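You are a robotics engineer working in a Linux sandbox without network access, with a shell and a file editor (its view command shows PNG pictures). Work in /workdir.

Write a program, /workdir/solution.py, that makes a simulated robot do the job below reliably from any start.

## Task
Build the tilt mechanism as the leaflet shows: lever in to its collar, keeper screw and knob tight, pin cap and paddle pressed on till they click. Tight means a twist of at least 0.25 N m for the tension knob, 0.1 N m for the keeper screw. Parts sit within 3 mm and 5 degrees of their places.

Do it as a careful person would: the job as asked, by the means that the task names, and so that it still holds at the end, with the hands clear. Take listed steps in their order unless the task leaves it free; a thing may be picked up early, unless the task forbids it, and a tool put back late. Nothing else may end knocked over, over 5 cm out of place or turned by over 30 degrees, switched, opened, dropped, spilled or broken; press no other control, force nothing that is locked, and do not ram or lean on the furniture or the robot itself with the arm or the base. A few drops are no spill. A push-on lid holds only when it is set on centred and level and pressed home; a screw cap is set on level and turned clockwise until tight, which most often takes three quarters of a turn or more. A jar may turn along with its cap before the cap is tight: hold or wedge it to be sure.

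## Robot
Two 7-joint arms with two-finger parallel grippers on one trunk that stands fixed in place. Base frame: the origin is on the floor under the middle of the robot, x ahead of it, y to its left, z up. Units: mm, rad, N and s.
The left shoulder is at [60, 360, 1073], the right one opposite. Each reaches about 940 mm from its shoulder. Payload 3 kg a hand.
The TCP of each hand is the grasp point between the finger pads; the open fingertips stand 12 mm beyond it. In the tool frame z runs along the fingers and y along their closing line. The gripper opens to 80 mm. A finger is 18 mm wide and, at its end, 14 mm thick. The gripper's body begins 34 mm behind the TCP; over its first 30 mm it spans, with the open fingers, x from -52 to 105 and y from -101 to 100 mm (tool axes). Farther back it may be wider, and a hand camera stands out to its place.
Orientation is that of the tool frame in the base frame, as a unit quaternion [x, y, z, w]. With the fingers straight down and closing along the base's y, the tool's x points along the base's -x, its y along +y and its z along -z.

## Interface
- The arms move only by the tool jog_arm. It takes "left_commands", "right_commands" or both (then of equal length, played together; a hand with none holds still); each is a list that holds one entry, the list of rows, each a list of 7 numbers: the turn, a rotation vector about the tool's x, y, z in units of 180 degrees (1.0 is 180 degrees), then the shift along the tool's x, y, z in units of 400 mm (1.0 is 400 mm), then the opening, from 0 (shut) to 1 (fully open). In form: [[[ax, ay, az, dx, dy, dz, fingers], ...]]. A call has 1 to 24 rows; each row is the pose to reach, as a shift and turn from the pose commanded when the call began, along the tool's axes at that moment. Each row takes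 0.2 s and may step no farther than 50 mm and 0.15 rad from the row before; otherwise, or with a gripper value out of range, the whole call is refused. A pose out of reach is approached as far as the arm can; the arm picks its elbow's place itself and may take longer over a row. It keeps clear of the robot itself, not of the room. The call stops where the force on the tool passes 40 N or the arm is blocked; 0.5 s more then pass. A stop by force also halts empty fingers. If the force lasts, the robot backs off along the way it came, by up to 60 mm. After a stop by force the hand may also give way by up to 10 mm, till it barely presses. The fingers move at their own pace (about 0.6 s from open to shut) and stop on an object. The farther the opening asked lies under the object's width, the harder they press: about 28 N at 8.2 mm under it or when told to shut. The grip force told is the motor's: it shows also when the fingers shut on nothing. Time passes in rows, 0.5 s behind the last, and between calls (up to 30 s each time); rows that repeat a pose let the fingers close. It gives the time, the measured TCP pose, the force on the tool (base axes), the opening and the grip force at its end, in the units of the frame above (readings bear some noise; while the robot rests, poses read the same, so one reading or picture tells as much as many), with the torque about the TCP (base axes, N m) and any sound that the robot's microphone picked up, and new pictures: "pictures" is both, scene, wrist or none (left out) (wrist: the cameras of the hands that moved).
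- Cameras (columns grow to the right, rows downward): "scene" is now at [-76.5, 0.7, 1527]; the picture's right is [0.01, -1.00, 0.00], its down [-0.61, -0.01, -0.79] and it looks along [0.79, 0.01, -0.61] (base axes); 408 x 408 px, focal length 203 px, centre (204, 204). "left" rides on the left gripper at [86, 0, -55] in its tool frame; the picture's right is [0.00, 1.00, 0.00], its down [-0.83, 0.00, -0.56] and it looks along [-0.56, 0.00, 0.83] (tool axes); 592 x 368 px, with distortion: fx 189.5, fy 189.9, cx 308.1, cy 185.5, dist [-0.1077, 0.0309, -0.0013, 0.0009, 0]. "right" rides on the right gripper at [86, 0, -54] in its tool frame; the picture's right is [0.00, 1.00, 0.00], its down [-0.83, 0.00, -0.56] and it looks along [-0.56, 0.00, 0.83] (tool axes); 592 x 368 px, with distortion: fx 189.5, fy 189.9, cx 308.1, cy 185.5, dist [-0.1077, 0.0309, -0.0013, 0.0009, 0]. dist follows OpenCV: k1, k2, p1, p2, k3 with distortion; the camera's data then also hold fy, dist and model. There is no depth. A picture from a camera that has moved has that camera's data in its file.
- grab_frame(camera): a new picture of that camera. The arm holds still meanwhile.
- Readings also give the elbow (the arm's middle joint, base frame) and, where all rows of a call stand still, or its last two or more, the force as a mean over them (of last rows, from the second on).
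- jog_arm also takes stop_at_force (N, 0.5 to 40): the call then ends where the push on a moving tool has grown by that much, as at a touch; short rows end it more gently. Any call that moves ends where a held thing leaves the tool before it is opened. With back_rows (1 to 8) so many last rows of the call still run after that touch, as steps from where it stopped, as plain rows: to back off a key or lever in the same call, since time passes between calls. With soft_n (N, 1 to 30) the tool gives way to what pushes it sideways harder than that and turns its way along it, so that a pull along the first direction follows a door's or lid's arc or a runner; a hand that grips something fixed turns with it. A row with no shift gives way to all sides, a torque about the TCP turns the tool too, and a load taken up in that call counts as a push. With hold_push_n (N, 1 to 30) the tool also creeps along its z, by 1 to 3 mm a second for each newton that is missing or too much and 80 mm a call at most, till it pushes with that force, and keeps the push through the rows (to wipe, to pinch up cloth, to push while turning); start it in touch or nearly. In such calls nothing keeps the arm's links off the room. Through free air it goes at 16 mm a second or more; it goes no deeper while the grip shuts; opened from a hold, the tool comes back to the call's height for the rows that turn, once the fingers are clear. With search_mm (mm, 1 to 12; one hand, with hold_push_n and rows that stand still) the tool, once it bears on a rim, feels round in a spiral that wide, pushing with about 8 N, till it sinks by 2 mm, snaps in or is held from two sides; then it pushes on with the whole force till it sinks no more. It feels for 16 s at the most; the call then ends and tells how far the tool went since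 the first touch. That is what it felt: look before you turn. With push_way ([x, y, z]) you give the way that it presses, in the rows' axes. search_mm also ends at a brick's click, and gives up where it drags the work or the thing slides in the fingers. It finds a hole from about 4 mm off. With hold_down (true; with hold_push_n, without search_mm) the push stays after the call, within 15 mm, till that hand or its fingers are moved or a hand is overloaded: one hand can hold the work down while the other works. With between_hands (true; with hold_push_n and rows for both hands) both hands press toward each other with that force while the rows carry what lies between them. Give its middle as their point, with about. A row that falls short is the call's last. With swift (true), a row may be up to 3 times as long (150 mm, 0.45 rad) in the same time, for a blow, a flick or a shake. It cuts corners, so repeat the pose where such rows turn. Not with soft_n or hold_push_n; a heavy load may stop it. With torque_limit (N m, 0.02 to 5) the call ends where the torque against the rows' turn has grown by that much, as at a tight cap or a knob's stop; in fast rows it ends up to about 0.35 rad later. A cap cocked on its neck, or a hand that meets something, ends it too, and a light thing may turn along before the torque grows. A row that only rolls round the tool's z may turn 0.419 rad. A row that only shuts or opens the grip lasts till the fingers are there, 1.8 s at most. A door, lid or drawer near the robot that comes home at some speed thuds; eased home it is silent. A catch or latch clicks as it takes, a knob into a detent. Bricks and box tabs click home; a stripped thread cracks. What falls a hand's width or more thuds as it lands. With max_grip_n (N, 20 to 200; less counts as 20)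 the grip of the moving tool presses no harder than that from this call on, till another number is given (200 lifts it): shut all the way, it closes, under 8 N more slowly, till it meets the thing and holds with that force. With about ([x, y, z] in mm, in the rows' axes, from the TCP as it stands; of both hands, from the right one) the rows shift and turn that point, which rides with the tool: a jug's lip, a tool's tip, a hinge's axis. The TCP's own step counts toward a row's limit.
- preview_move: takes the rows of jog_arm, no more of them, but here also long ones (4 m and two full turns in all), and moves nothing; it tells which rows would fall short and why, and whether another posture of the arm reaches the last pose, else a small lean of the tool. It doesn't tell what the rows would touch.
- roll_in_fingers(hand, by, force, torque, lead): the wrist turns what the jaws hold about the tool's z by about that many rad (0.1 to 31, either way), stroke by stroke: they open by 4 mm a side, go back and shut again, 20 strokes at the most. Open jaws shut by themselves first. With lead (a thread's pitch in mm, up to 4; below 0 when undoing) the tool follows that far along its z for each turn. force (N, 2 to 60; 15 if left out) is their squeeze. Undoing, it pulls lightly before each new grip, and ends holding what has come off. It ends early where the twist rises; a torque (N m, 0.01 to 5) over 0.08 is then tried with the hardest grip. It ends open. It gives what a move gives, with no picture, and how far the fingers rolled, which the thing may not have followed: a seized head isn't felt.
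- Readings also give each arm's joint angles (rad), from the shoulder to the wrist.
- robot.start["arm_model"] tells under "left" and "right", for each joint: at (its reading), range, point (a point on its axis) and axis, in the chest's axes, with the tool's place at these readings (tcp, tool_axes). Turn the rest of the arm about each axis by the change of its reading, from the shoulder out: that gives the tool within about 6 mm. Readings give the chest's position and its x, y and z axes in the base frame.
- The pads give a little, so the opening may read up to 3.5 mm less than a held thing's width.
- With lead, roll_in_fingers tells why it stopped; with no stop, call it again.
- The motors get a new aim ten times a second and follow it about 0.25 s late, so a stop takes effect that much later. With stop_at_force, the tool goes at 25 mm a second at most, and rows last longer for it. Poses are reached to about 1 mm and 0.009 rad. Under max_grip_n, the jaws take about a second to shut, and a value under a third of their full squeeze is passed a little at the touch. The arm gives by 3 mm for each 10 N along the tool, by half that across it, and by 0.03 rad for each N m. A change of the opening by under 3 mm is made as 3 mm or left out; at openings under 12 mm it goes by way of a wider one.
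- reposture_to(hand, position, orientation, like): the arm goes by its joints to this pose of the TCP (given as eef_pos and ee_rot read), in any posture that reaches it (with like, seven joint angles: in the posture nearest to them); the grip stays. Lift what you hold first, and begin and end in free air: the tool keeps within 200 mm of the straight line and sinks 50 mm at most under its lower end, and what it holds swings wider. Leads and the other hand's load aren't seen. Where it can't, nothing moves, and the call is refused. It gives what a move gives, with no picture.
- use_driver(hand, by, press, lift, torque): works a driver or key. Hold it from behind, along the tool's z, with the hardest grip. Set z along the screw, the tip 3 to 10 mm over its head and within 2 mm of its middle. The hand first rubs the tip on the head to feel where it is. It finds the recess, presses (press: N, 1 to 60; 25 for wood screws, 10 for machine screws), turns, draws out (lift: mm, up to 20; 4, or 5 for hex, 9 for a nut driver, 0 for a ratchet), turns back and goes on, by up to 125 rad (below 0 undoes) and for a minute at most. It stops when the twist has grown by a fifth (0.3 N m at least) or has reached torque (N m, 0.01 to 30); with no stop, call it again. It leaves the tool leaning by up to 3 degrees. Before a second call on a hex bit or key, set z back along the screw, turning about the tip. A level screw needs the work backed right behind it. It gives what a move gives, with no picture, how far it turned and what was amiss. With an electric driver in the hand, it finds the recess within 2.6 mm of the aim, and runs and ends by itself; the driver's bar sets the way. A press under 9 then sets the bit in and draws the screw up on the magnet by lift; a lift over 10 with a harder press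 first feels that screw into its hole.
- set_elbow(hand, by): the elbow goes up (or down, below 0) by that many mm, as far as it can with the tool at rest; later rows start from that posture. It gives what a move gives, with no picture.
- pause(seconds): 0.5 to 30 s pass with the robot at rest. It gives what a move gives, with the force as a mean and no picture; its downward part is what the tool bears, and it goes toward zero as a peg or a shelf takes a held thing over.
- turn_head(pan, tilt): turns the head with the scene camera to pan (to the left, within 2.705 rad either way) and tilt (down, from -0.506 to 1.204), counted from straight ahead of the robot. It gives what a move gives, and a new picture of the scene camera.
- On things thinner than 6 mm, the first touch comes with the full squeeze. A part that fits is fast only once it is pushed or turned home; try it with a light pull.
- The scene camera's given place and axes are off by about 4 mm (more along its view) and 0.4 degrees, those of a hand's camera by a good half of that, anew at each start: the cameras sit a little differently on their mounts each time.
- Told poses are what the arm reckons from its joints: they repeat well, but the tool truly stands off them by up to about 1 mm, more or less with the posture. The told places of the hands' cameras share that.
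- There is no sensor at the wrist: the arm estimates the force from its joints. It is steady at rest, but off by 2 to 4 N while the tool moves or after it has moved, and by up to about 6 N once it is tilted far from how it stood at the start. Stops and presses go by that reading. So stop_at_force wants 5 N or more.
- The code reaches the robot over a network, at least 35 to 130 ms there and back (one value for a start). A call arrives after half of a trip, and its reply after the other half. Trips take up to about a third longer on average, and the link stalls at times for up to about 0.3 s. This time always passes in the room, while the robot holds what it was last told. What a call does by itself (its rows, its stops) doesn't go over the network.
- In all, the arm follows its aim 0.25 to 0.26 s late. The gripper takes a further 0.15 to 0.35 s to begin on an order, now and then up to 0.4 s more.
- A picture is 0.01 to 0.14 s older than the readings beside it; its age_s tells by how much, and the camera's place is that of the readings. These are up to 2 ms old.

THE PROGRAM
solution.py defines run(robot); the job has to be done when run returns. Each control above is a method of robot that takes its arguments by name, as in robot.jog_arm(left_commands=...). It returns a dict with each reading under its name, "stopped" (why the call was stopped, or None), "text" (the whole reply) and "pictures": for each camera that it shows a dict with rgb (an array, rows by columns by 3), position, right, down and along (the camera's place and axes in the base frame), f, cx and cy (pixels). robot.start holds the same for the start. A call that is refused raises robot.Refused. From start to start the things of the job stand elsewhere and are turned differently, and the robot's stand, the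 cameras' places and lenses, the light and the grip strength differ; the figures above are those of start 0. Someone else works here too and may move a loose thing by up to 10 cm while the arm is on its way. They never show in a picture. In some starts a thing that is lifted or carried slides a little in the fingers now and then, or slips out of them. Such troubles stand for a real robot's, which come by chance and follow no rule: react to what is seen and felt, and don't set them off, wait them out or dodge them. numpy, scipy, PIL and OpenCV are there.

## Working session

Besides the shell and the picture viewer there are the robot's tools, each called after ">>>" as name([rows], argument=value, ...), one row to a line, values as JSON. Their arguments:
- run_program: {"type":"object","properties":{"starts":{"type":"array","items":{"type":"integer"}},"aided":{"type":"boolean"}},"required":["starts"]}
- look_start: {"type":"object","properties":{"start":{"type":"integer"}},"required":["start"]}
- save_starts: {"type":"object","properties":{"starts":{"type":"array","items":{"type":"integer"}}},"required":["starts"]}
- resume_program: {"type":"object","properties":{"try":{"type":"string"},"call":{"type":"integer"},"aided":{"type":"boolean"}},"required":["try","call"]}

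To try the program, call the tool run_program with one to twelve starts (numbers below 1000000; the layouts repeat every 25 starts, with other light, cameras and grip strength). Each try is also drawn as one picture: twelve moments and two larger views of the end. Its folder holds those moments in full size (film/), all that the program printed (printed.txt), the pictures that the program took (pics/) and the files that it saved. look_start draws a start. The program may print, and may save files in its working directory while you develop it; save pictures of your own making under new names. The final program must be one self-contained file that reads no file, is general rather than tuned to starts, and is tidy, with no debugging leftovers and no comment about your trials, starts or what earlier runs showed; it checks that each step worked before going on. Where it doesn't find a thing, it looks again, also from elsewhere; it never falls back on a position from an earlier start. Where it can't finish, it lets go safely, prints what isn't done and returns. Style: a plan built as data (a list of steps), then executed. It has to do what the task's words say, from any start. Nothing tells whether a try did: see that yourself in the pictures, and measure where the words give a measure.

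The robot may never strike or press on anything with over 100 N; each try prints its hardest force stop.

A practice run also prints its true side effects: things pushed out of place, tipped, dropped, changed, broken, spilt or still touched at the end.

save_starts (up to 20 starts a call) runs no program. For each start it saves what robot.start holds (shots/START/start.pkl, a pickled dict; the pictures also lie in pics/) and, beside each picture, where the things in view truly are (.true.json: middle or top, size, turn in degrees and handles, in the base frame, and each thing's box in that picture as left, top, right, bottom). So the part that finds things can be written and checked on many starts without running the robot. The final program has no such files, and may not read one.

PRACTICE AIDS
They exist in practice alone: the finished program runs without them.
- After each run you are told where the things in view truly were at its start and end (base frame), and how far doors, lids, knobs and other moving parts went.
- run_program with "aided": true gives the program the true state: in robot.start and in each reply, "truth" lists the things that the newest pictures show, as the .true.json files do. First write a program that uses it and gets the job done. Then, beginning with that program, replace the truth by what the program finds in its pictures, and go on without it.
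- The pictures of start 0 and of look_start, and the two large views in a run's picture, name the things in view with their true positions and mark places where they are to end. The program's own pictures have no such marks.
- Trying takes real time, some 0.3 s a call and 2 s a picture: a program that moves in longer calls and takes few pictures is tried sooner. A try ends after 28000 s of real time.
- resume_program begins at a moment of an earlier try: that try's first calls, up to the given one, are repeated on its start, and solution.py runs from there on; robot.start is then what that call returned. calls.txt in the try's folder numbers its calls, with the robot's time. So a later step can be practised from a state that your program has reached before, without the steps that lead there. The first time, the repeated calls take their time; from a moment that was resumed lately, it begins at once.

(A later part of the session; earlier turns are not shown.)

```bash
cd /workdir; cat src/h_steps.py
```

```text
# ---------------------------------------------------------------- the steps

KNOB_LEAD = 1.5
NUDGES = [np.zeros(3)] * 2 + [apply(turn(Z, degrees), (size, 0, 0)) for size, degrees in
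                              ((1, 0), (1, 180), (1, 90), (1, 270), (2, 45), (2, 225), (2, 135), (2, 315), (2.5, 180), (2.5, 0))]
# The screwdriver's pose as it passes from hand to hand, and the left hand's grips from behind.
# The two hands close crosswise, so that each one's pads true up what the other's leave free.
MEETING = frame((0, 4, 3), (680, -130, 920))
FROM_BEHIND, FROM_ASIDE = grips(180, 29.2, (0,), (90, 270)), PARTS[DRIVER].grips[:2]
# Where the left hand holds against the push of the right one.
BACKINGS = {"cap": SEATS["pin"] @ shift(0, 0, 91.5), "paddle": frame(Y, (LEVER_HOLE[0], 33, 36))}


def clear_ground(bench, poses):
    """Moves aside what stands where the plate is to come."""
    for name in movable(bench):
        if min(gap(SHAPES["plate"], pose, apply(bench.pose(name), SHAPES[name].cloud)) for pose in poses) < 9:
            set_aside(bench, name)


def hold_board(bench, hand):
    """Presses the board down with the shut fingers; the push lasts till the hand is moved."""
    spots = apply(bench.board, list(itertools.product((-150, -110, -70, -30), hand.side * np.arange(260, 440, 35), [17])))
    ways = [[shift(spot + up * Z) @ turn(Z, roll) @ DOWN for up in (0, 70)] for spot in spots for roll in (0, 45, -45, 90, -90)]
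    best, _ = bench.rate(hand, ways, 0, bench.cloud(hand), tight=6)
    if best is None:
        raise Trouble("there is no room to hold the board")
    bench.travel(hand, ways[best][1], 0)
    hand.feel(shift(0, 0, -8) @ ways[best][0], step=3)
    hand.rows([hand.aim] * 6, hold_push_n=20, hold_down=True)


def draw_plate(bench):
    """Hooks the shut fingers behind the nearer cheek and draws the plate toward the robot."""
    plate = bench.poses["plate"]
    toward = -np.sign(plate[0, 1]) * plate[:3, 1]
    pull = toward * np.clip(plate[0, 3] - 790, 30, 90)
    clear_ground(bench, [shift(share * pull) @ plate for share in (0.5, 1)])
    hooks = [shift(10 * toward) @ plate @ shift(-5, 0, 52) @ turn(Z, 90 * np.sign(plate[0, 1])) @ turn(Y, pitch) @ DOWN
             for pitch in (-15, -22, -29)]
    rated = [(*bench.rate(hand, [[hook, shift(0, 0, 40) @ hook] for hook in hooks], 0, bench.points()), hand) for hand in bench.hands]
    best, _, hand = min(rated, key=lambda r: r[1])
    if best is None:
        raise Trouble("the plate is out of reach")
    bench.park(hand)
    hold_board(bench, hand.other)
    bench.travel(hand, shift(0, 0, 40) @ hooks[best], 0)
    if not hand.feel(hooks[best], step=4):
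        hand.feel(shift(pull + 10 * toward + 14 * Z) @ hooks[best], force=36, step=5)
    hand.feel(shift(-6 * toward) @ hand.aim, shift(0, 0, 40) @ hand.aim, force=15, step=5)
    hand.other.line(shift(0, 0, 30) @ hand.other.aim, step=6)


def bring_plate(bench):
    work = bench.board @ WORK
    clear_ground(bench, [work])
    if "plate" not in bench.poses:
        locate(bench, "plate")
    if apart(bench.poses["plate"], work) > 6:
        if not direct_move(bench, "plate", on_floor(work), bench.hands, movable(bench)):
            draw_plate(bench)
            withdraw(bench)
            survey(bench)  # the board may have slid along
        hand = fetch(bench, "plate", on_floor(work)).hand
        set_down(bench, hand, on_floor(work))
    sight_plate(bench, bench.left)
    if apart(bench.poses["plate"], work) > 10:
        raise Trouble("the plate is not at the place for the work")


def bring(bench, name):
    """Fetches a part and holds it before its seat; returns the turn that it has there."""
    hand = bench.hand_for(name)
    if bench.watcher is not hand:
        sight_plate(bench, hand)
    fetch(bench, name, in_seat(bench, name))
    return approach(bench, hand, in_seat(bench, name))


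def take_aim(bench, hand):
    """Measures the load and, where enough of it shows, the plate in one picture."""
    shot = hand.look()
    shot.blockers.append((hand.other.shape(), hand.other.pose))
    if hand.held != DRIVER:
        check_load(bench, hand, shot)
    found = fit_plate(bench, bench.poses["plate"], [shot], 1.5, (4, 3, 2, 1.5))
    if found.support > 0.3 and found.count > 100:
        bench.poses["plate"] = found.pose


def insert(bench, hand, spin):
    """Slides the load into its seat by feel; where it bears on something, tries a little to the sides."""
    name, part = hand.held, PARTS[hand.held]
    take_aim(bench, hand)
    seat, way = bench.seat(name), np.array(part.way, float)
    at = lambda point: seat @ shift(point) @ spin @ hand.grip.pose
    hand.feel(at(way[0]))
    depth = way[0, 2]
    for count, nudge in enumerate(NUDGES):
        ahead = [(*way[np.abs(way[:, 2] - depth).argmin(), :2], depth), *way[way[:, 2] < depth], way[-1] - 3 * Z]
        hand.feel(*(at(point + nudge * part.stray) for point in ahead), force=part.push if count else 6, step=part.pace)
        if not hand.bears(hand.grip):
            raise Trouble(f"the {name} has left the fingers")
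        depth = (inv(seat) @ bench.pose(name))[2, 3]
        if depth - way[-1, 2] <= part.home:
            bench.mounted[name] = inv(bench.poses["plate"]) @ seat @ shift(way[-1])
            return
        hand.line(shift(4 * seat[:3, 2]) @ hand.aim, step=4)
        depth += 4
    hand.feel(shift((way[0, 2] - depth) * seat[:3, 2]) @ hand.aim, force=20, step=4)
    raise Trouble(f"the {name} does not go in")


def mount(bench, name):
    hand = bench.hand_for(name)
    if name not in bench.mounted:
        insert(bench, hand, bring(bench, name))
        let_go(hand)
    check_seat(bench, hand, name)


def set_screw(bench, name):
    mount(bench, name)
    check_seat(bench, bench.right, "keeper")


def touch(bench, hand, spot):
    """Sets the shut fingertips against a spot whose z points out of it; returns the force read before the touch."""
    pitches = [(pitch, spin) for pitch in (-28, -40, -55, 40, 55) for spin in range(0, 360, 15)]
    tips = [turn(Z, spin) @ turn(Y, pitch) @ DOWN @ shift(9.2 * np.sign(pitch), 0, -12.4) for pitch, spin in pitches]
    ways = [[spot @ shift(0, 0, out) @ tip for out in (4, 10, 20)] for tip in tips]
    best, _ = bench.rate(hand, ways, 0, bench.cloud(hand), [abs(pitch) / 15 for pitch, _ in pitches], 0)
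    if best is None:
        raise Trouble(f"the {hand.name} hand has no room to press")
    bench.travel(hand, ways[best][-1], 0)
    hand.feel(ways[best][0], step=4)
    idle = hand.force
    if not hand.feel(spot @ shift(0, 0, -8) @ tips[best], force=5, step=1):
        raise Trouble(f"the {hand.name} hand felt nothing to press on")
    return idle


def clicked(bench):
    return any("snap" in sound or "click" in sound for hand in bench.hands for sound in hand.sounds)


def squeeze(bench, idles):
    """Presses with both hands across the plate, equally hard and harder step by step, till it clicks; then eases off."""
    left, right = bench.hands
    ways, starts = [-hand.side * bench.poses["plate"][:3, 1] for hand in bench.hands], [hand.aim for hand in bench.hands]
    for force in (8, 14, 20, 25, 29, 33, 36, 42, 50):
        goals = [shift(way * np.clip((force + (hand.force - idle) @ way) / 2.4, 0, 6)) @ hand.aim
                 for hand, way, idle in zip(bench.hands, ways, idles)]
        reply = left.rows([blend(left.aim, goals[0], 0.5), goals[0]], partner=[blend(right.aim, goals[1], 0.5), goals[1]])
        if clicked(bench) or reply["stopped"]:
            break
    eased = [[blend(hand.aim, shift(-12 * way) @ start, share) for share in np.linspace(0, 1, 9)[1:]]
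             for hand, way, start in zip(bench.hands, ways, starts)]
    left.rows(eased[0], partner=eased[1])


def press_on(bench, name):
    """The right hand pushes a part on till it clicks, while the left one holds against it."""
    left, right = bench.hands
    if name == "paddle" and name not in bench.mounted:
        bench.mounted["lever"] = check_seat(bench, right, "lever")
    spin = None if name in bench.mounted else bring(bench, name)
    if spin is not None:
        left.sounds, right.sounds = [], []
    if not clicked(bench):
        idle = touch(bench, left, bench.poses["plate"] @ BACKINGS[name])
        if spin is not None:
            insert(bench, right, spin)
            let_go(right)
            if seated(bench, name, [right.look()]) is None:
                left.feel(shift(15 * bench.poses["plate"][:3, 1]) @ left.aim, force=15, step=5)
                check_seat(bench, right, name)
                idle = touch(bench, left, bench.poses["plate"] @ BACKINGS[name])
        if not clicked(bench):
            squeeze(bench, (idle, touch(bench, right, bench.pose(name) @ shift(0, 0, SHAPES[name].size[2] + 2))))
        left.feel(shift(15 * bench.poses["plate"][:3, 1]) @ left.aim, force=15, step=5)
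    check_seat(bench, right, name)
    if not clicked(bench):
        raise Trouble(f"the {name} has not clicked")


def screw_on_knob(bench):
    """Sets the knob on the stud and turns it till it is down and tight."""
    hand = bench.left
    if "knob" in bench.mounted:
        grip, place = PARTS["knob"].grips[0], on_floor(bench.pose("knob"))
        cost, pose = access(bench, hand, "knob", grip, place, bench.cloud(hand, "knob"))
        if cost == np.inf:
            raise Trouble("there is no room to turn the knob")
        bench.travel(hand, shift(0, 0, 50) @ pose @ grip.pose, grip.width + 12)
        hand.feel(pose @ grip.pose, step=4)
    else:
        insert(bench, hand, bring(bench, "knob"))
        grip, hand.held, hand.grip = hand.grip, None, None
    to_go, tight = (bench.mounted["knob"] - SEATS["knob"])[2, 3], False
    for _ in range(8):
        reply = hand.work("roll_in_fingers", by=20, force=30, torque=0.4, lead=KNOB_LEAD)
        to_go, tight = to_go - reply["fingers rolled"] * KNOB_LEAD / (2 * np.pi), "twist" in (reply["stopped"] or "")
        if reply["stopped"] or to_go < -5:
            break
    if tight and to_go > 3.5:  # it has jammed on the way down
        hand.work("roll_in_fingers", by=-3, force=30, torque=1, lead=-KNOB_LEAD)
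    bench.mounted["knob"] = SEATS["knob"] @ shift(0, 0, 0 if tight and to_go < 3.5 else np.clip(to_go, 5, 10))
    hand.asked = 0
    hand.fingers(grip.width + 10)
    hand.feel(shift(0, 0, 45) @ hand.aim, force=12, step=5)
    if not (tight and to_go < 3.5):
        raise Trouble("the knob is not down and tight")
    check_seat(bench, hand, "knob")


def hand_over(bench, giver, choices):
    """Passes the screwdriver to the other hand, which takes it in one of the given grips."""
    taker = giver.other
    bench.park(taker)
    bench.travel(giver, MEETING @ giver.grip.pose)
    shots = [giver.look()]
    check_load(bench, giver, shots[0])
    ways = [[bench.pose(DRIVER) @ grip.pose @ shift(0, 0, -out) for out in (0, 25, 55)] for grip in choices]
    best, _ = bench.rate(taker, ways, 46, bench.cloud(taker), [grip.cost for grip in choices])
    if best is None:
        raise Trouble("there is no room to pass the screwdriver")
    bench.travel(taker, ways[best][-1], 46)
    shots.append(taker.look())
    shots[1].blockers.append((giver.shape(), giver.pose))
    pose = fit(SHAPES[DRIVER], bench.pose(DRIVER), shots, (1.5, 1.5, 1.5, 1, 1, 1)).pose
    for roll in (0, 7.5, -7.5, 15, -15, 0):  # the opening tells when the pads lie on the flats of the handle
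        grip = replace(choices[best], pose=turn(Z, roll) @ choices[best].pose)
        taker.fingers(46)
        if not taker.feel(pose @ grip.pose, force=8, step=5):
            taker.fingers(0)
        if not grip.width + 0.6 < taker.opening < 38:
            break
    if not taker.bears(grip):
        taker.fingers(46)
        taker.feel(ways[best][-1], force=15, step=5)
        raise Trouble(f"the {taker.name} hand did not get hold of the screwdriver")
    taker.held, taker.move, taker.grip = DRIVER, replace(giver.move, grip=grip), grip
    giver.grip = replace(giver.grip, width=38)
    let_go(giver)
    giver.line(giver.aim @ shift(0, 0, -50), step=15)
    bench.park(giver)


def sight_tip(hand):
    """Measures where the screwdriver's tip is: how far out by a touch on the board below, and how far aside by sight."""
    touched, length = hand.feel(shift(0, 0, -70) @ hand.aim, force=5), hand.pose[2, 3] - BOARD
    hand.line(shift(0, 0, 45) @ hand.aim, step=10)
    tip = find_tip(hand.look(), length) if touched and hand.bears(hand.grip) else None
    if tip is not None:
        hand.grip = replace(hand.grip, pose=shift(-hand.move.grip.pose[:3, 3]) @ hand.move.grip.pose @ swing(tip, Z) @ shift(-tip))
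    return tip


def true_up(bench, hand):
    """Finds the screwdriver's tip; if it points far aside, stands it on the board and brings the hand over it."""
    spots = apply(bench.board, list(itertools.product(range(-70, 1, 10), range(100, 390, 10), [0])))
    spot = spots[cKDTree(bench.points(DRIVER)[:, :2]).query(spots[:, :2])[0].argmax()]
    bench.park(hand.other)
    approach(bench, hand, Place(shift(spot), np.outer((20, 25), Z), 0))
    tip = sight_tip(hand)
    for _ in range(2):
        if tip is not None and norm(tip[:2] / (7, 4)) > 1:
            hand.line(shift(0, 0, -35) @ hand.aim, step=10)
            hand.feel(shift(0, 0, -25) @ hand.aim, force=5)
            hand.line(hand.aim @ shift(tip[0], tip[1], 2), step=1.5)
            hand.line(shift(0, 0, 12) @ hand.aim, step=4)
            tip = sight_tip(hand)
    return tip is not None and norm(tip[:2]) < 12


def lay_driver(bench, hand):
    """For a screwdriver that has slid down in the left hand: stands its tip on the board, leans it over and lets go."""
    spot = apply(bench.board, (-65, 220, 0))
    hand.grip = replace(hand.grip, pose=shift(0, 0, 216 - hand.grip.pose[2, 3]) @ hand.grip.pose, width=45)
    bench.park(hand.other)
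    bench.travel(hand, shift(spot + 245 * Z) @ turn(Z, 90) @ DOWN)
    hand.feel(shift(0, 0, -90) @ hand.aim, force=5, step=3)
    hand.feel(*(about(shift(0, 0, 2) @ hand.aim, spot, turn(X, -degrees)) for degrees in range(5, 71, 5)), force=12, step=5)
    bench.poses[DRIVER] = shift(spot + 102 * Y) @ turn(Z, 90) @ resting(DRIVER, *PARTS[DRIVER].rests[0])
    let_go(hand)


def pick_driver(bench):
    """Ends with the screwdriver in the right hand; where that cannot get at it, the left one passes it over."""
    if fetch(bench, DRIVER, on_floor(MEETING)).hand is bench.left:
        hand_over(bench, bench.left, FROM_ASIDE)


def take_driver(bench):
    """Ends with the screwdriver held from behind by the left hand."""
    if bench.left.held != DRIVER:
        pick_driver(bench)
        lay = bench.right.move.source
        flats = inv(lay) @ frame(lay[:3, 2], lay[:3, 3])
        hand_over(bench, bench.right, [replace(grip, pose=flats @ grip.pose) for grip in FROM_BEHIND])
    if not true_up(bench, bench.left):
        if bench.left.bears(bench.left.grip):
            return_driver(bench)
        raise Trouble("the screwdriver does not sit straight in the left hand")


def drive_screw(bench):
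    """Turns the keeper screw in till it is down and tight."""
    take_driver(bench)
    hand, length = bench.left, SHAPES["screw"].size[2]
    head = lambda: bench.seat("screw") @ shift(0, 0, PARTS["screw"].way[-1][2] + length)
    approach(bench, hand, Place(head(), np.outer((6, 25), Z), 0))
    hand.line(about(hand.aim, bench.pose(DRIVER)[:3, 3], swing(hand.aim[:3, 2], -Z)))
    for height in (10, 4):
        take_aim(bench, hand)
        if hand.feel(shift((head() - bench.pose(DRIVER))[:3, 3] + height * Z) @ hand.aim, step=3):
            hand.line(shift(0, 0, 5) @ hand.aim, step=3)
    stopped = None if hand.bears(hand.grip) else "the screwdriver has slid in the fingers"
    for _ in range(7):
        stopped = stopped or hand.work("use_driver", by=60, press=10, lift=4, torque=0.3)["stopped"]
    hand.feel(shift(0, 0, -10) @ hand.aim, force=5, step=1)
    proud = (inv(bench.seat("screw")) @ bench.pose(DRIVER))[2, 3] - length + 1
    hand.line(shift(0, 0, 30) @ hand.aim, step=3)
    if "twist" not in (stopped or "") or abs(proud) > 3:
        raise Trouble(f"the keeper screw is not down and tight ({stopped})")
    bench.mounted["screw"], bench.screw_tight = SEATS["screw"], True


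def return_driver(bench):
    home = bench.homes.get(DRIVER)
    if home is None:
        return
    if bench.left.held == DRIVER:
        hand_over(bench, bench.left, FROM_ASIDE)
    else:
        pick_driver(bench)
    set_down(bench, bench.right, on_floor(home))
    locate(bench, DRIVER)
    if apart(bench.poses[DRIVER] @ turn(Z, -heading(inv(home) @ bench.poses[DRIVER])), home) > 20:
        raise Trouble("the screwdriver is not back in its place")
    del bench.homes[DRIVER]


def withdraw(bench):
    for hand in bench.hands:
        bench.park(hand)


# ---------------------------------------------------------------- the plan

PLAN = [
    ("find the parts", survey),
    ("bring the plate within reach of both hands", bring_plate),
    ("calibrate the hand cameras on the plate", calibrate_cameras),
    ("set the rubber stop on its peg", mount, "stop"),
    ("lower the housing between the cheeks", mount, "housing"),
    ("push the pivot pin through", mount, "pin"),
    ("press the pin cap on", press_on, "cap"),
    ("set the spring over the stud", mount, "spring"),
    ("set the sleeve over the spring", mount, "sleeve"),
    ("lay the washer on the spring", mount, "washer"),
    ("screw the tension knob on tight", screw_on_knob),
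    ("push the lever in to its collar", mount, "lever"),
    ("set the keeper over the lever", mount, "keeper"),
    ("set the keeper screw in its hole", set_screw, "screw"),
    ("tighten the keeper screw", drive_screw),
    ("put the screwdriver back", return_driver),
    ("press the paddle on", press_on, "paddle"),
    ("stand the gas lift in the socket", mount, "gas lift"),
    ("take the hands away", withdraw),
]
TRIES = 5


def put_down(bench, hand):
    """Sets the load down where it came from, or else on a free spot."""
    name, cloud = hand.held, bench.cloud(hand)
    known = {"plate": [bench.board @ WORK], DRIVER: [bench.homes.get(DRIVER)]}.get(name, []) + [hand.move.source]
    free = (pose for spot in free_spots(bench, name) for pose in free_poses(bench, name, spot, PARTS[name].rests))
    for place in map(on_floor, itertools.chain(known, free)):
        if access(bench, hand, name, hand.move.grip, place, cloud)[0] < np.inf:
            return set_down(bench, hand, place)
    raise Trouble(f"there is no place to set the {name} down")


def recover(bench):
    """After a trouble: notes what the hands have lost and sets down what they hold, except a screwdriver ready for use."""
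    bench.watcher = None
    for hand in bench.hands:
        name = hand.held
        ready = name == DRIVER and hand.move.grip.pose[2, 2] < -0.99
        if hand.drift > 1.7 and name != "plate":
            bench.unwind(hand)
        if name and not hand.pinches():
            toppled = shift(bench.middle(name)) @ resting(name, *LYING)
            bench.poses[name] = grounded(name, toppled if ready else bench.pose(name), BOARD)
            hand.held = hand.grip = None
        elif name and not ready:
            put_down(bench, hand)
        elif name and not hand.bears(hand.grip):
            lay_driver(bench, hand)


def resume(bench, action):
    """Gets ready to try a step again; the keeper and its screw may have been upset as long as they are loose."""
    recover(bench)
    if action not in (drive_screw, return_driver) and bench.left.held:
        return_driver(bench)
    for name in ("keeper", "screw"):
        if name in bench.mounted and not bench.screw_tight:
            check_seat(bench, bench.right, name)


def attempt(bench, action, *arguments):
    try:
        action(bench, *arguments)
        return True
    except Trouble as trouble:
        print(f"  trouble: {trouble}")
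        return False


def give_up(bench, steps):
    for action in (recover, return_driver, withdraw):
        if "board" in bench.poses:
            any(attempt(bench, action) for _ in range(2))
    print("Not done: " + "; ".join(title for title, *_ in steps))


def run(robot):
    bench, index, failures, went_well = Bench(robot), 0, [0] * len(PLAN), True
    while index < len(PLAN):
        title, action, *part = PLAN[index]
        print(title)
        went_well = (went_well or attempt(bench, resume, action)) and attempt(bench, action, *part)
        failures[index] += not went_well
        if failures[index] == TRIES:
            return give_up(bench, PLAN[index:])
        undone = [i for i, (_, _, *part) in enumerate(PLAN[:index]) if part and part[0] not in bench.mounted]
        index = min(undone + [index + went_well])
    print("The tilt mechanism is built.")
```

```bash
cd /workdir; cat src/f_sight.py; cat src/c_camera2.py
```

```text
# ---------------------------------------------------------------- looking

def view(bench, hand, points, distance, earlier=(), *unhidden, steep=False):
    """A picture of the points from a free side on which little hides them, and on which no earlier one was taken."""
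    bench.park(hand.other)
    target, points = (points.min(0) + points.max(0)) / 2, points[::len(points) // 40 + 1]
    blockers = [(shape, inv(pose)) for shape, pose in bench.things(*unhidden)]
    tools, costs = [], []
    for azimuth, tilt, farther in itertools.product(range(-120, 121, 20), (0, -11, -22, 12), (1, 1.17, 1.35)):
        tool = turn(Z, azimuth) @ turn(Y, tilt) @ DOWN
        camera = tool @ hand.lens
        eye = target - unit(camera[:3, 2] - 0.45 * steep * camera[:3, 1]) * distance * farther
        hidden = np.any([shape.hides(apply(back, points), apply(back, eye), 0) for shape, back in blockers], 0)
        repeats = sum(ramp(angle(camera[:3, 2], shot.camera[:3, 2]), 35, 15) for shot in earlier)
        tools.append(shift(eye - camera[:3, 3]) @ tool)
        costs.append(8 * hidden.mean() + 5 * repeats + abs(tilt) / 30 + 3 * (farther - 1) + apart(tools[-1], hand.aim) / 200)
    best, _ = bench.rate(hand, [[tool] for tool in tools], 80, bench.cloud(hand), costs, 15)
    if best is None:
        raise Trouble(f"the {hand.name} hand has no place to look from")
    bench.travel(hand, tools[best], 80)
    return hand.look()


def views(bench, hand, name, pose, count, earlier=()):
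    """Pictures of a part from several sides; the loose screw shows best from close above."""
    shots, steep = list(earlier), name == "screw" and name not in bench.mounted
    distance = 105 if steep else 125 + 0.45 * SHAPES[name].size.max()
    for _ in range(count):
        shots.append(view(bench, hand, apply(pose, SHAPES[name].cloud), distance, shots, name, steep=steep))
    return shots


def looker(bench, name, point):
    """The hand to look at a point with: the part's own, unless the point lies well on the other side."""
    hand = bench.hand_for(name)
    return hand if (point[1] - bench.board[1, 3]) * hand.side > -120 else hand.other


def levelled(bench, name, pose):
    """The pose set flat on the board or the table, if it is nearly so."""
    axis, middle = pose[:3, 2], apply(pose, SHAPES[name].middle)
    for slope, _ in PARTS[name].rests:
        level = unit(axis * (1, 1, 0) + 1e-6 * X) * np.cos(np.radians(slope)) + Z * np.sin(np.radians(slope))
        flat = about(pose, middle, swing(axis, level))
        for height in (BOARD, TABLE):
            if angle(axis, level) < 6 and abs(grounded(name, flat, height) - flat)[2, 3] < 2.5:
                return grounded(name, flat, height)
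    return pose


def either_way(name, pose):
    return [pose, pose @ shift(0, 0, SHAPES[name].size[2]) @ turn(X, 180)]


def collar_end(shots, pose):
    """The loose lever's pose, turned round if its shiny collar breaks the dark rod at the other end."""
    def contrast(end):
        tones = np.array([shot.sample(shot.tone, shot.project(apply(end, along(*range(63, 89))) + 5 * Z)) for shot in shots])
        return np.abs(tones[:, 7:-7] - (tones[:, :-14] + tones[:, 14:]) / 2).max(1).sum()

    return max(either_way("lever", pose), key=contrast)


def open_end(bench, shots, pose):
    """The loose cap's pose, turned over if its hole shows at the other end."""
    ends = either_way("cap", pose)
    facing = lambda shot, i: unit(ends[i][:3, 3] - shot.camera[:3, 3]) @ ends[i][:3, 2]
    while True:
        shot, i = max(itertools.product(shots, (0, 1)), key=lambda pair: facing(*pair))
        if facing(shot, i) > 0.45 or len(shots) > 4:
            return ends[i if find_ring(shot, ends[i], 6, 2)[0] > 0.3 else 1 - i]
        shots = views(bench, shot.hand, "cap", pose, 1, shots)


def confirm(bench, name, pose):
    """Looks closely at where a loose part is thought to be, and notes its pose if it is there."""
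    middle = apply(pose, SHAPES[name].middle)
    shots = views(bench, looker(bench, name, middle), name, pose, 3 if name == "screw" else 2)
    evidence = Evidence(shots, bench.board, bench.things(name))
    fits = [evidence.examine(name, pose)]
    if fits[0].support < 0.4:
        fits += evidence.search(name, middle, 20 + 0.6 * SHAPES[name].size.max())
    found = max(fits, key=lambda f: f.support)
    if found.support > 0.21:
        pose = open_end(bench, shots, found.pose) if name == "cap" else found.pose
        bench.poses[name] = levelled(bench, name, collar_end(shots, pose) if name == "lever" else pose)
        bench.missing.pop(name, None)
        bench.rivals.pop(name, None)
    return name in bench.poses


def locate(bench, name):
    """Makes sure where a loose part lies: looks where it was last seen, then around there, then all over the table."""
    if name in bench.poses:
        bench.missing[name] = bench.poses.pop(name)
    last = bench.missing.get(name)
    if last is not None and any(confirm(bench, name, pose) for pose in [last, *bench.rivals.get(name, ())]):
        return
    start = apply(bench.board, (0, 400 * bench.hand_for(name).side, 0)) if last is None else apply(last, SHAPES[name].middle)
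    centres = sorted(apply(bench.board, list(itertools.product((-120, 70), range(-450, 631, 180), [0]))), key=lambda c: norm(c - start))
    patch = np.array(list(itertools.product((-60, 0, 60), (-60, 0, 60), [5])))
    for centre in [start * (1, 1, 0) + BOARD * Z] + centres:
        shots = []
        for _ in range(2):
            shots.append(view(bench, looker(bench, name, centre), centre + patch, 200, shots))
        fits = Evidence(shots, bench.board, bench.things()).search(name, centre, 120 + SHAPES[name].size.max() / 2)
        for found in distinct(name, fits)[:2]:
            if found.support > 0.2 and confirm(bench, name, found.pose):
                return
    raise Trouble(f"the {name} is not to be found")


def distinct(name, fits):
    """The fits that are not at the place of a better one."""
    middles = [apply(found.pose, SHAPES[name].middle) for found in fits]
    return [found for i, found in enumerate(fits) if all(norm(middles[i] - other) > 20 for other in middles[:i])]


def fit_plate(bench, pose, shots, slack, reaches):
    """Fits the plate, with what is on it, near the pose."""
    blockers = bench.things("plate", *bench.mounted) + [(SHAPES[name], pose @ seat) for name, seat in bench.mounted.items()]
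    found = fit(SHAPES["plate"], pose, shots, (slack, slack, 1, 0, 0, slack / 2), reaches, blockers, pose)
    found.pose = grounded("plate", found.pose, BOARD)
    return found


def sight_plate(bench, hand, shots=()):
    """Measures the plate anew; if it is not where it was, looks for it around there."""
    plate = bench.poses["plate"]
    shots = list(shots) or views(bench, hand, "plate", plate, 1)
    found = fit_plate(bench, plate, shots, 2, (4, 3, 2, 1.5))
    if found.support < 0.3:
        shots = views(bench, hand, "plate", plate, 2, shots)
        evidence = Evidence(shots, bench.board, bench.things("plate", *bench.mounted))
        poses = [plate] + [found.pose for found in evidence.search("plate", plate[:3, 3], 260)]
        found = max((fit_plate(bench, pose, shots, 6, (8, 6, 4, 3, 2, 1.5)) for pose in poses), key=lambda f: f.support)
        if found.support < 0.22:
            raise Trouble("the plate is not to be found")
    bench.poses["plate"], bench.watcher = found.pose, hand


def check_load(bench, hand, shot):
    """Measures how the part lies in the fingers."""
    name = hand.held
    pose, blockers = bench.pose(name), bench.things(name)
    if name == "screw":
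        contrast, centre = find_ring(shot, pose @ shift(0, 0, 14.6), 3.6, 5.2)
        pose = pose @ shift(centre * (contrast > 0 and norm(centre) < 2.6 and not hand.grip.rough))
    elif name == DRIVER:
        pose = fit(SHAPES[name], pose, [shot], (1, 0.3, 1.5, 0.3, 0.3, 0.1), (6, 4, 3, 2, 1.5), blockers, hand.pose).pose
    else:  # it may have slid down between the pads
        down = unit(hand.pose[:3, 1] * hand.pose[2, 1] - Z)
        fits = [fit(SHAPES[name], shift(slid * down) @ pose, [shot], (1, 0.1, 0.5, 0.2, 0.4, 0.2), blockers=blockers, axes=hand.pose)
                for slid in (0, 3, 6, 9)]
        pose = fits[np.argmax([max(fits[0].support, 0.19), *(np.array([f.support for f in fits[1:]]) * (0.86, 0.76, 0.68))])].pose
    hand.grip = replace(hand.grip, pose=inv(pose) @ hand.pose)


def seated(bench, name, shots):
    """The pose of a part if the shots show it where it was put on the plate, else None."""
    put = bench.pose(name)
    if name == "screw":  # it shows best by filling the dark hole in the keeper
        hole = bench.poses["plate"] @ shift(*SCREW_HOLE, 59.5)
        return put if max(find_ring(shot, hole, 5.5, 1.8)[0] for shot in shots) < 0.55 else None
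    found = fit(SHAPES[name], put, shots, (2, 2, 2, 2, 2, 2), (5, 4, 3, 2, 1.5), bench.things(name))
    off = norm(apply(found.pose, SHAPES[name].middle) - bench.middle(name))
    return found.pose if found.support > PARTS[name].plain and off < 3.5 and angle(found.pose[:3, 2], put[:3, 2]) < 9 else None


def check_seat(bench, hand, name):
    """Looks whether a part is where it was put on the plate, and returns its pose there; if not, it counts as loose."""
    shots = []
    for count in (1 + (name == "cap"), 1, 1):  # from one side, a cap that has fallen right down looks seated
        shots = views(bench, hand, name, bench.pose(name), count, shots)
        sight_plate(bench, hand, shots)
        pose = seated(bench, name, shots)
        if pose is not None:
            return inv(bench.poses["plate"]) @ pose
    bench.poses[name] = bench.pose(name)
    del bench.mounted[name]
    raise Trouble(f"the {name} is not in its seat")


def survey(bench):
    """Looks over the table with both hands, and finds the board and the parts."""
    shots = []
    for hand, places in ((bench.left, ((630, 170), (740, 200), (750, 440), (630, 460))),
                         (bench.right, ((630, -70), (740, -100), (750, -340), (630, -360)))):
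        hand.fingers(80)
        own = [hand.look()]
        for x, y in places:
            hand.line(shift(x, y, 925) @ turn(Y, 12 * (x > 700)) @ DOWN)
            own.append(hand.look())
        hand.line(parked(hand))
        find_pads(hand, own[:3])
        calibrate(hand, own)
        shots += own
    board = find_board(shots)
    if board.support < 0.15:
        raise Trouble("the parts board is not to be found")
    bench.poses = {"board": board.pose, "surroundings": board.pose}
    ground = apply(board.pose, list(itertools.product(range(-160, 161, 10), range(-430, 431, 10), [0])))
    for hand in bench.hands:
        colours = [shot.sample(shot.smooth, shot.project(ground[shot.sees(ground)])) for shot in shots if shot.hand is hand]
        hand.wood = np.median(np.vstack(colours), 0)
    for least, name in itertools.product((0.33, 0.15), PARTS):
        if name not in bench.poses:
            found, *others = distinct(name, Evidence(shots, bench.board, bench.things()).search(name, bench.board[:3, 3], 999))
            if found.support > least:
                bench.poses[name] = levelled(bench, name, found.pose)
                bench.rivals[name] = [other.pose for other in others[:3] if other.support > 0.75 * found.support]


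def calibrate_cameras(bench):
    for hand in bench.hands[::-1]:
        shots = views(bench, hand, "plate", bench.poses["plate"], 4)
        sight_plate(bench, hand, shots)
        bench.poses["plate"] = grounded("plate", calibrate(hand, shots, bench.poses["plate"]), BOARD)


# ---------------------------------------------------------------- finding things

CELL = 2.5


def ramp(value, low, high):
    return np.clip((value - low) / (high - low), 0, 1)


def cells(low, high):
    return np.stack(np.meshgrid(np.arange(low[0], high[0], CELL), np.arange(low[1], high[1], CELL), indexing="ij"), -1)


def beyond(board, points):
    """How far the points lie outside the board's outline."""
    return (np.abs(apply(inv(board), points)[..., :2]) - (175, 450)).max(-1)


def floor(board, points, margin=0):
    """The height of the board or the table under the points."""
    return np.where(beyond(board, points) < margin, BOARD, TABLE)


def gleam(shot, pose, moves):
    """How much brighter the head of a lying screw shows than what is next to it, for each move in the picture."""
    if abs(pose[2, 2]) > 0.9:
        return 5
    spots = np.array([(-4.8, 0, 13.2), (-2.3, 0, 9), (-2, 4.2, 13.4), (-2, -4.2, 13.4)])
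    tones = shot.sample(shot.tone, shot.project(apply(frame(pose[:3, 2], pose[:3, 3]), spots)) + moves)
    return 10 * np.tanh(3 * (tones[..., 0] - tones[..., 1:].max(-1)))


class Evidence:
    """The colours in some shots, leaving out the pixels that known things explain."""

    def __init__(self, shots, board=None, blockers=()):
        self.shots, self.board, self.blockers, self.layers = shots, board, blockers, {}

    def colours(self, shot, colour):
        """For each pixel how much it looks like the colour, measured against the board's wood, and if it counts."""
        height, width = shot.rgb.shape[:2]
        spread = lambda values: cv2.resize(np.float32(values).reshape(height // 4, width // 4), (width, height))
        eye, rays = shot.camera[:3, 3], shot.rays(np.mgrid[1.5:width:4, 1.5:height:4].T.reshape(-1, 2))
        counts = shot.sees(eye + 1000 * rays, self.blockers, 3)
        red, green, blue = np.moveaxis(np.log((shot.smooth + 10) / (shot.hand.wood + 10)), 2, 0)
        if colour == "wood":
            return np.dstack([ramp(red - blue, -0.3, -0.15) * ramp(green, -0.9, -0.6), spread(counts) ** 2])
        behind = eye + rays * (TABLE - eye[2]) / np.minimum(rays[:, 2:], -0.01)
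        table = spread((apply(inv(self.board), behind)[:, :2] > (-218, -595)).all(1)) * (blue - red < 0.75)
        behind = eye + rays * (BOARD - eye[2]) / np.minimum(rays[:, 2:], -0.01)
        bare = np.uint8(np.where((table > 0.5) | (colour == "speck"), shot.rgb[..., 2], shot.hand.wood[2]))
        around = np.log((cv2.medianBlur(bare, 17 if colour == "speck" else 125) + 10.0) / (shot.hand.wood[2] + 10))
        on_board = spread(beyond(self.board, behind)) < -3
        grey = ramp(blue - red, 0.05, 0.22) * np.maximum(on_board, ramp(around - blue, 0.1, 0.3))
        plain = ramp(green - red, -0.3, -0.1)
        like = {"grey": np.maximum(grey, ramp(-green, 0.6, 1)) * plain,
                "dark": np.maximum(grey * ramp(-green, 0, 0.3), ramp(-green, 0.5, 0.9)) * plain,
                "speck": np.maximum(grey * on_board, ramp(np.abs(around - blue), 0.05, 0.25)) * ramp(green - red, -0.08, -0.02),
                "red": ramp(red + blue - 2 * green, 0.3, 0.6),
                "orange": ramp(red - blue, 0.25, 0.55) * ramp(green - blue, 0, 0.15)}[colour]
        return np.dstack([like, spread(counts) ** 2 * table])

    def agreement(self, colour, points):
        """How much the shots agree that the points have the colour; near shots count most."""
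        if colour not in self.layers:
            self.layers[colour] = [np.float32(self.colours(shot, colour)) for shot in self.shots]
        total = weights = 0
        for shot, layers in zip(self.shots, self.layers[colour]):
            values = shot.sample(layers, shot.project(points))
            weight = values[..., 1] * (300 / np.maximum(norm(points - shot.camera[:3, 3]), 200)) ** 3
            total, weights = total + weight * values[..., 0], weights + weight
        return np.float32(total / (weights + 0.15))

    def painted(self, name, pose):
        """How well the inside of a part at this pose has the part's colours."""
        shares = []
        for colour, low, high in PARTS[name].paints:
            points = SHAPES[name].between(low, high)
            shares.append(self.agreement(colour, apply(pose, 0.8 * points + 0.2 * points.mean(0))).mean())
        return np.mean(shares)

    def candidates(self, name, rest, ground, count):
        """The likeliest poses of a part that rests in the given way somewhere on the ground."""
        shape = SHAPES[name]
        radius = (norm(apply(rest, shape.corners)[:, :2]).max() // CELL + 4) * CELL
        around = cells((-radius, -radius), (radius + 1, radius + 1))
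        headings = np.zeros(1) if PARTS[name].spin < 180 and abs(rest[2, 2]) > 0.99 else np.arange(0, 360, 7.5 if radius > 70 else 20)
        slices = []
        for colour, low, high in PARTS[name].paints:
            heights = apply(rest, shape.between(low, high))[:, 2]
            for share in (0.03, 0.48, 0.95) if np.ptp(heights) > 12 and abs(rest[2, 2]) > 0.9 else (0.48,):
                height = heights.min() + share * np.ptp(heights)
                points = np.dstack([around, around[..., :1] * 0 + height]).reshape(-1, 3)
                slices.append((self.agreement(colour, ground + height * Z) ** 2, points, low, high))
        scores = np.zeros((len(headings), *ground.shape[:2]), np.float32)
        for score, yaw in zip(scores, headings):
            local = [(apply(inv(turn(Z, yaw) @ rest), points), low, high) for _, points, low, high in slices]
            away = np.array([np.max([shape.distance(p), low - p[:, 2], p[:, 2] - high], 0) for p, low, high in local])
            inside, halo = away < 0.3, (away > 2) & (away < 7)
            for (seen, *_), kernel in zip(slices, inside / inside.sum() - 0.7 * halo / halo.sum()):
                score += cv2.filter2D(seen, -1, np.float32(kernel).reshape(around.shape[:2]), borderType=cv2.BORDER_CONSTANT)
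        index = np.indices(scores.shape, sparse=True)
        for _ in range(count):
            k, i, j = np.unravel_index(scores.argmax(), scores.shape)
            yield shift(ground[i, j]) @ turn(Z, headings[k]) @ rest
            alike = np.abs((headings - headings[k] + 180) % 360 - 180) < 50
            scores[alike[index[0]] & (np.hypot(index[1] - i, index[2] - j) * CELL < max(0.55 * radius, 10))] = -9

    def weigh(self, name, found, least=0):
        """Lets a fit's support count the part's colours too."""
        found.support *= max(ramp(self.painted(name, found.pose), -0.1, 0.6), least) * ramp(found.count, 0, 30)
        return found

    def overlap(self, name, pose):
        """How deep a part at this pose would reach into the known things."""
        points = apply(pose, SHAPES[name].cloud)
        return -min(shape.distance(apply(inv(at), points)).min() for shape, at in self.blockers)

    def nearest(self, point, count):
        return sorted(self.shots, key=lambda s: norm(s.camera[:3, 3] - point) + 999 * ~s.sees(point[None], self.blockers)[0])[:count]

    def scan_screw(self, centre, radius, poses):
        """The screw is too small and shiny to be drawn onto its edges, so its poses are tried all around the centre."""
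        ground = centre + np.moveaxis(np.mgrid[-radius:radius + 1, -radius:radius + 1, :1], 0, -1)[:, :, 0]
        ground[..., 2] = floor(self.board, ground)
        origin, shots = ground.mean((0, 1)), self.nearest(centre, 3)
        scores = np.zeros((len(poses), *ground.shape[:2]), np.float32)
        for shot in shots:
            moves = (shot.project(ground + 4 * Z) - shot.project(origin + 4 * Z))[:, :, None]
            for score, pose in zip(scores, shift(origin) @ poses):
                own = np.float32(shot.along_edges(SHAPES["screw"], pose, moves) + gleam(shot, pose, moves))
                score += cv2.GaussianBlur(own + cv2.dilate(own, None), (0, 0), 0.6) / 2 / len(shots)
        k, i, j = np.unravel_index(scores.argmax(), scores.shape)
        best = shift(ground[i, j]) @ poses[k]
        room = min(shape.distance(apply(inv(pose), ground[i, j][None] + 4 * Z))[0] for shape, pose in self.blockers)
        return Fit(best, scores.max() / 60 * ramp(self.painted("screw", best), 0, 0.25) * ramp(room, -20, 14), 0)

    def refit(self, name, pose):
        """Fits a part that should be very near the pose."""
        middle = apply(pose, SHAPES[name].middle)
        if name == "screw":
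            return self.scan_screw(middle, 3, [grounded(name, shift(-middle) @ pose, 0)])
        return self.weigh(name, fit(SHAPES[name], pose, self.shots, (2, 2, 0.1, 0.1, 0.1, 2), blockers=self.blockers), 0.3)

    def examine(self, name, pose):
        """Fits a part near the pose; at the board's edge it may lean."""
        shape, middle = SHAPES[name], apply(pose, SHAPES[name].middle)
        if name == "screw":
            lying = [turn(Z, yaw) @ resting(name, *PARTS[name].rests[0]) for yaw in range(0, 360, 15)]
            return self.scan_screw(middle, 8, lying + [resting(name, *INVERTED)])
        outside = beyond(self.board, apply(pose, shape.corners))
        poses, slack = [pose], (4, 4, 0.5, 0.3, 0.3, 8)
        if outside.min() < 2 and outside.max() > -2 and shape.size.max() < 100:
            out = unit([beyond(self.board, middle + axis) - beyond(self.board, middle) for axis in np.eye(3)])
            edge = (middle - out * beyond(self.board, middle)) * (1, 1, 0) + BOARD * Z
            poses.append(about(grounded(name, pose, BOARD), edge, turn(np.cross(Z, out), 19)))
            slack = (4, 4, 3, 8, 8, 8)
        reaches = (6, 4, 3, 2, 1.5) if shape.size.max() > 30 else (3, 2, 1.5, 1.5)
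        fits = [fit(shape, pose, self.nearest(middle, 4), slack, reaches, self.blockers) for pose in poses]
        return self.weigh(name, max(fits, key=lambda f: f.support))

    def search(self, name, centre, radius):
        """The best places of a part within the radius of the centre, best first; a fallen part needs more support."""
        part, (x, y) = PARTS[name], self.board[:2, 3]
        low, high = np.maximum(centre[:2] - radius, (x - 225, y - 580)), np.minimum(centre[:2] + radius, (x + 195, y + 800))
        xy = cells(np.minimum(low, high - 20), np.maximum(high, low + 20))
        ground = np.dstack([xy, floor(self.board, np.dstack([xy, xy[..., :1]]))])
        fits = [] if part.cradle is None else [self.examine(name, self.board @ part.cradle)]
        if not fits or fits[0].support < 0.4:
            for rest in part.rests:
                fallen = rest != part.rests[0] and name != "screw"
                if not fallen or max(found.support for found in fits) < 0.33:
                    poses = self.candidates(name, resting(name, *rest), ground, 12 if name == "screw" else 6)
                    for found in [self.examine(name, pose) for pose in poses]:
                        found.support *= (0.75 if fallen else 1) * (0.5 if self.overlap(name, found.pose) > 3.5 else 1)
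                        fits.append(found)
        return sorted(fits, key=lambda f: -f.support)


def find_ring(shot, face, bright, dark):
    """Looks on a face, within 3 mm of its origin, for a bright and a dark circle of these radii: the contrast and the centre."""
    spots = np.moveaxis(np.mgrid[-3:3.1:0.25, -3:3.1:0.25, :1], 0, -1).reshape(-1, 1, 3)
    circle = np.array([turn(Z, degrees)[:3, 0] for degrees in range(0, 360, 15)])
    tones = [shot.sample(shot.tone, shot.project(apply(face, spots + radius * circle))) for radius in (bright, dark)]
    contrast = np.sort(tones[0] - tones[1])[:, :len(circle) // 2].mean(1)
    return contrast.max(), spots[contrast.argmax(), 0]


def find_tip(shot, length):
    """The tip of the held screwdriver in the tool's frame, or None: the dark spot in which its shiny shaft ends."""
    tone = shot.smooth.mean(2)
    dark = cv2.GaussianBlur(np.log((cv2.medianBlur(np.uint8(tone), 15) + np.float32(15.5)) / (tone + 15)), (0, 0), 0.6)
    tips = np.array(list(itertools.product(np.arange(-25, 25, 0.25), np.arange(-15, 15, 0.25), [length])))
    at = lambda share, side=0: shot.sample(dark, shot.project(apply(shot.tool, tips * share + side * Y)), cv2.INTER_CUBIC)
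    shaft = np.mean([np.minimum(at(share), 0.08) for share in np.arange(0.7, 0.96, 0.03)], 0)
    merit = at(0.99) + shaft - np.maximum(at(1.06), 0) - (at(0.99, 4.5) + at(0.99, -4.5)) / 2
    return tips[merit.argmax()] if merit.max() > 0.17 else None


def find_board(shots):
    xy = cells((450, -750), (1070, 850))
    ground = np.dstack([xy, np.full(xy.shape[:2], BOARD)])
    wood = Evidence(shots).agreement("wood", ground)
    best = cv2.blur(wood, (int(900 / CELL), int(350 / CELL)), borderType=cv2.BORDER_CONSTANT).argmax()
    pose = shift(ground.reshape(-1, 3)[best])
    return fit(SHAPES["board"], pose, shots, (8, 8, 0, 0, 0, 2), (8, 6, 4, 3, 2, 1.5), axes=pose)
```

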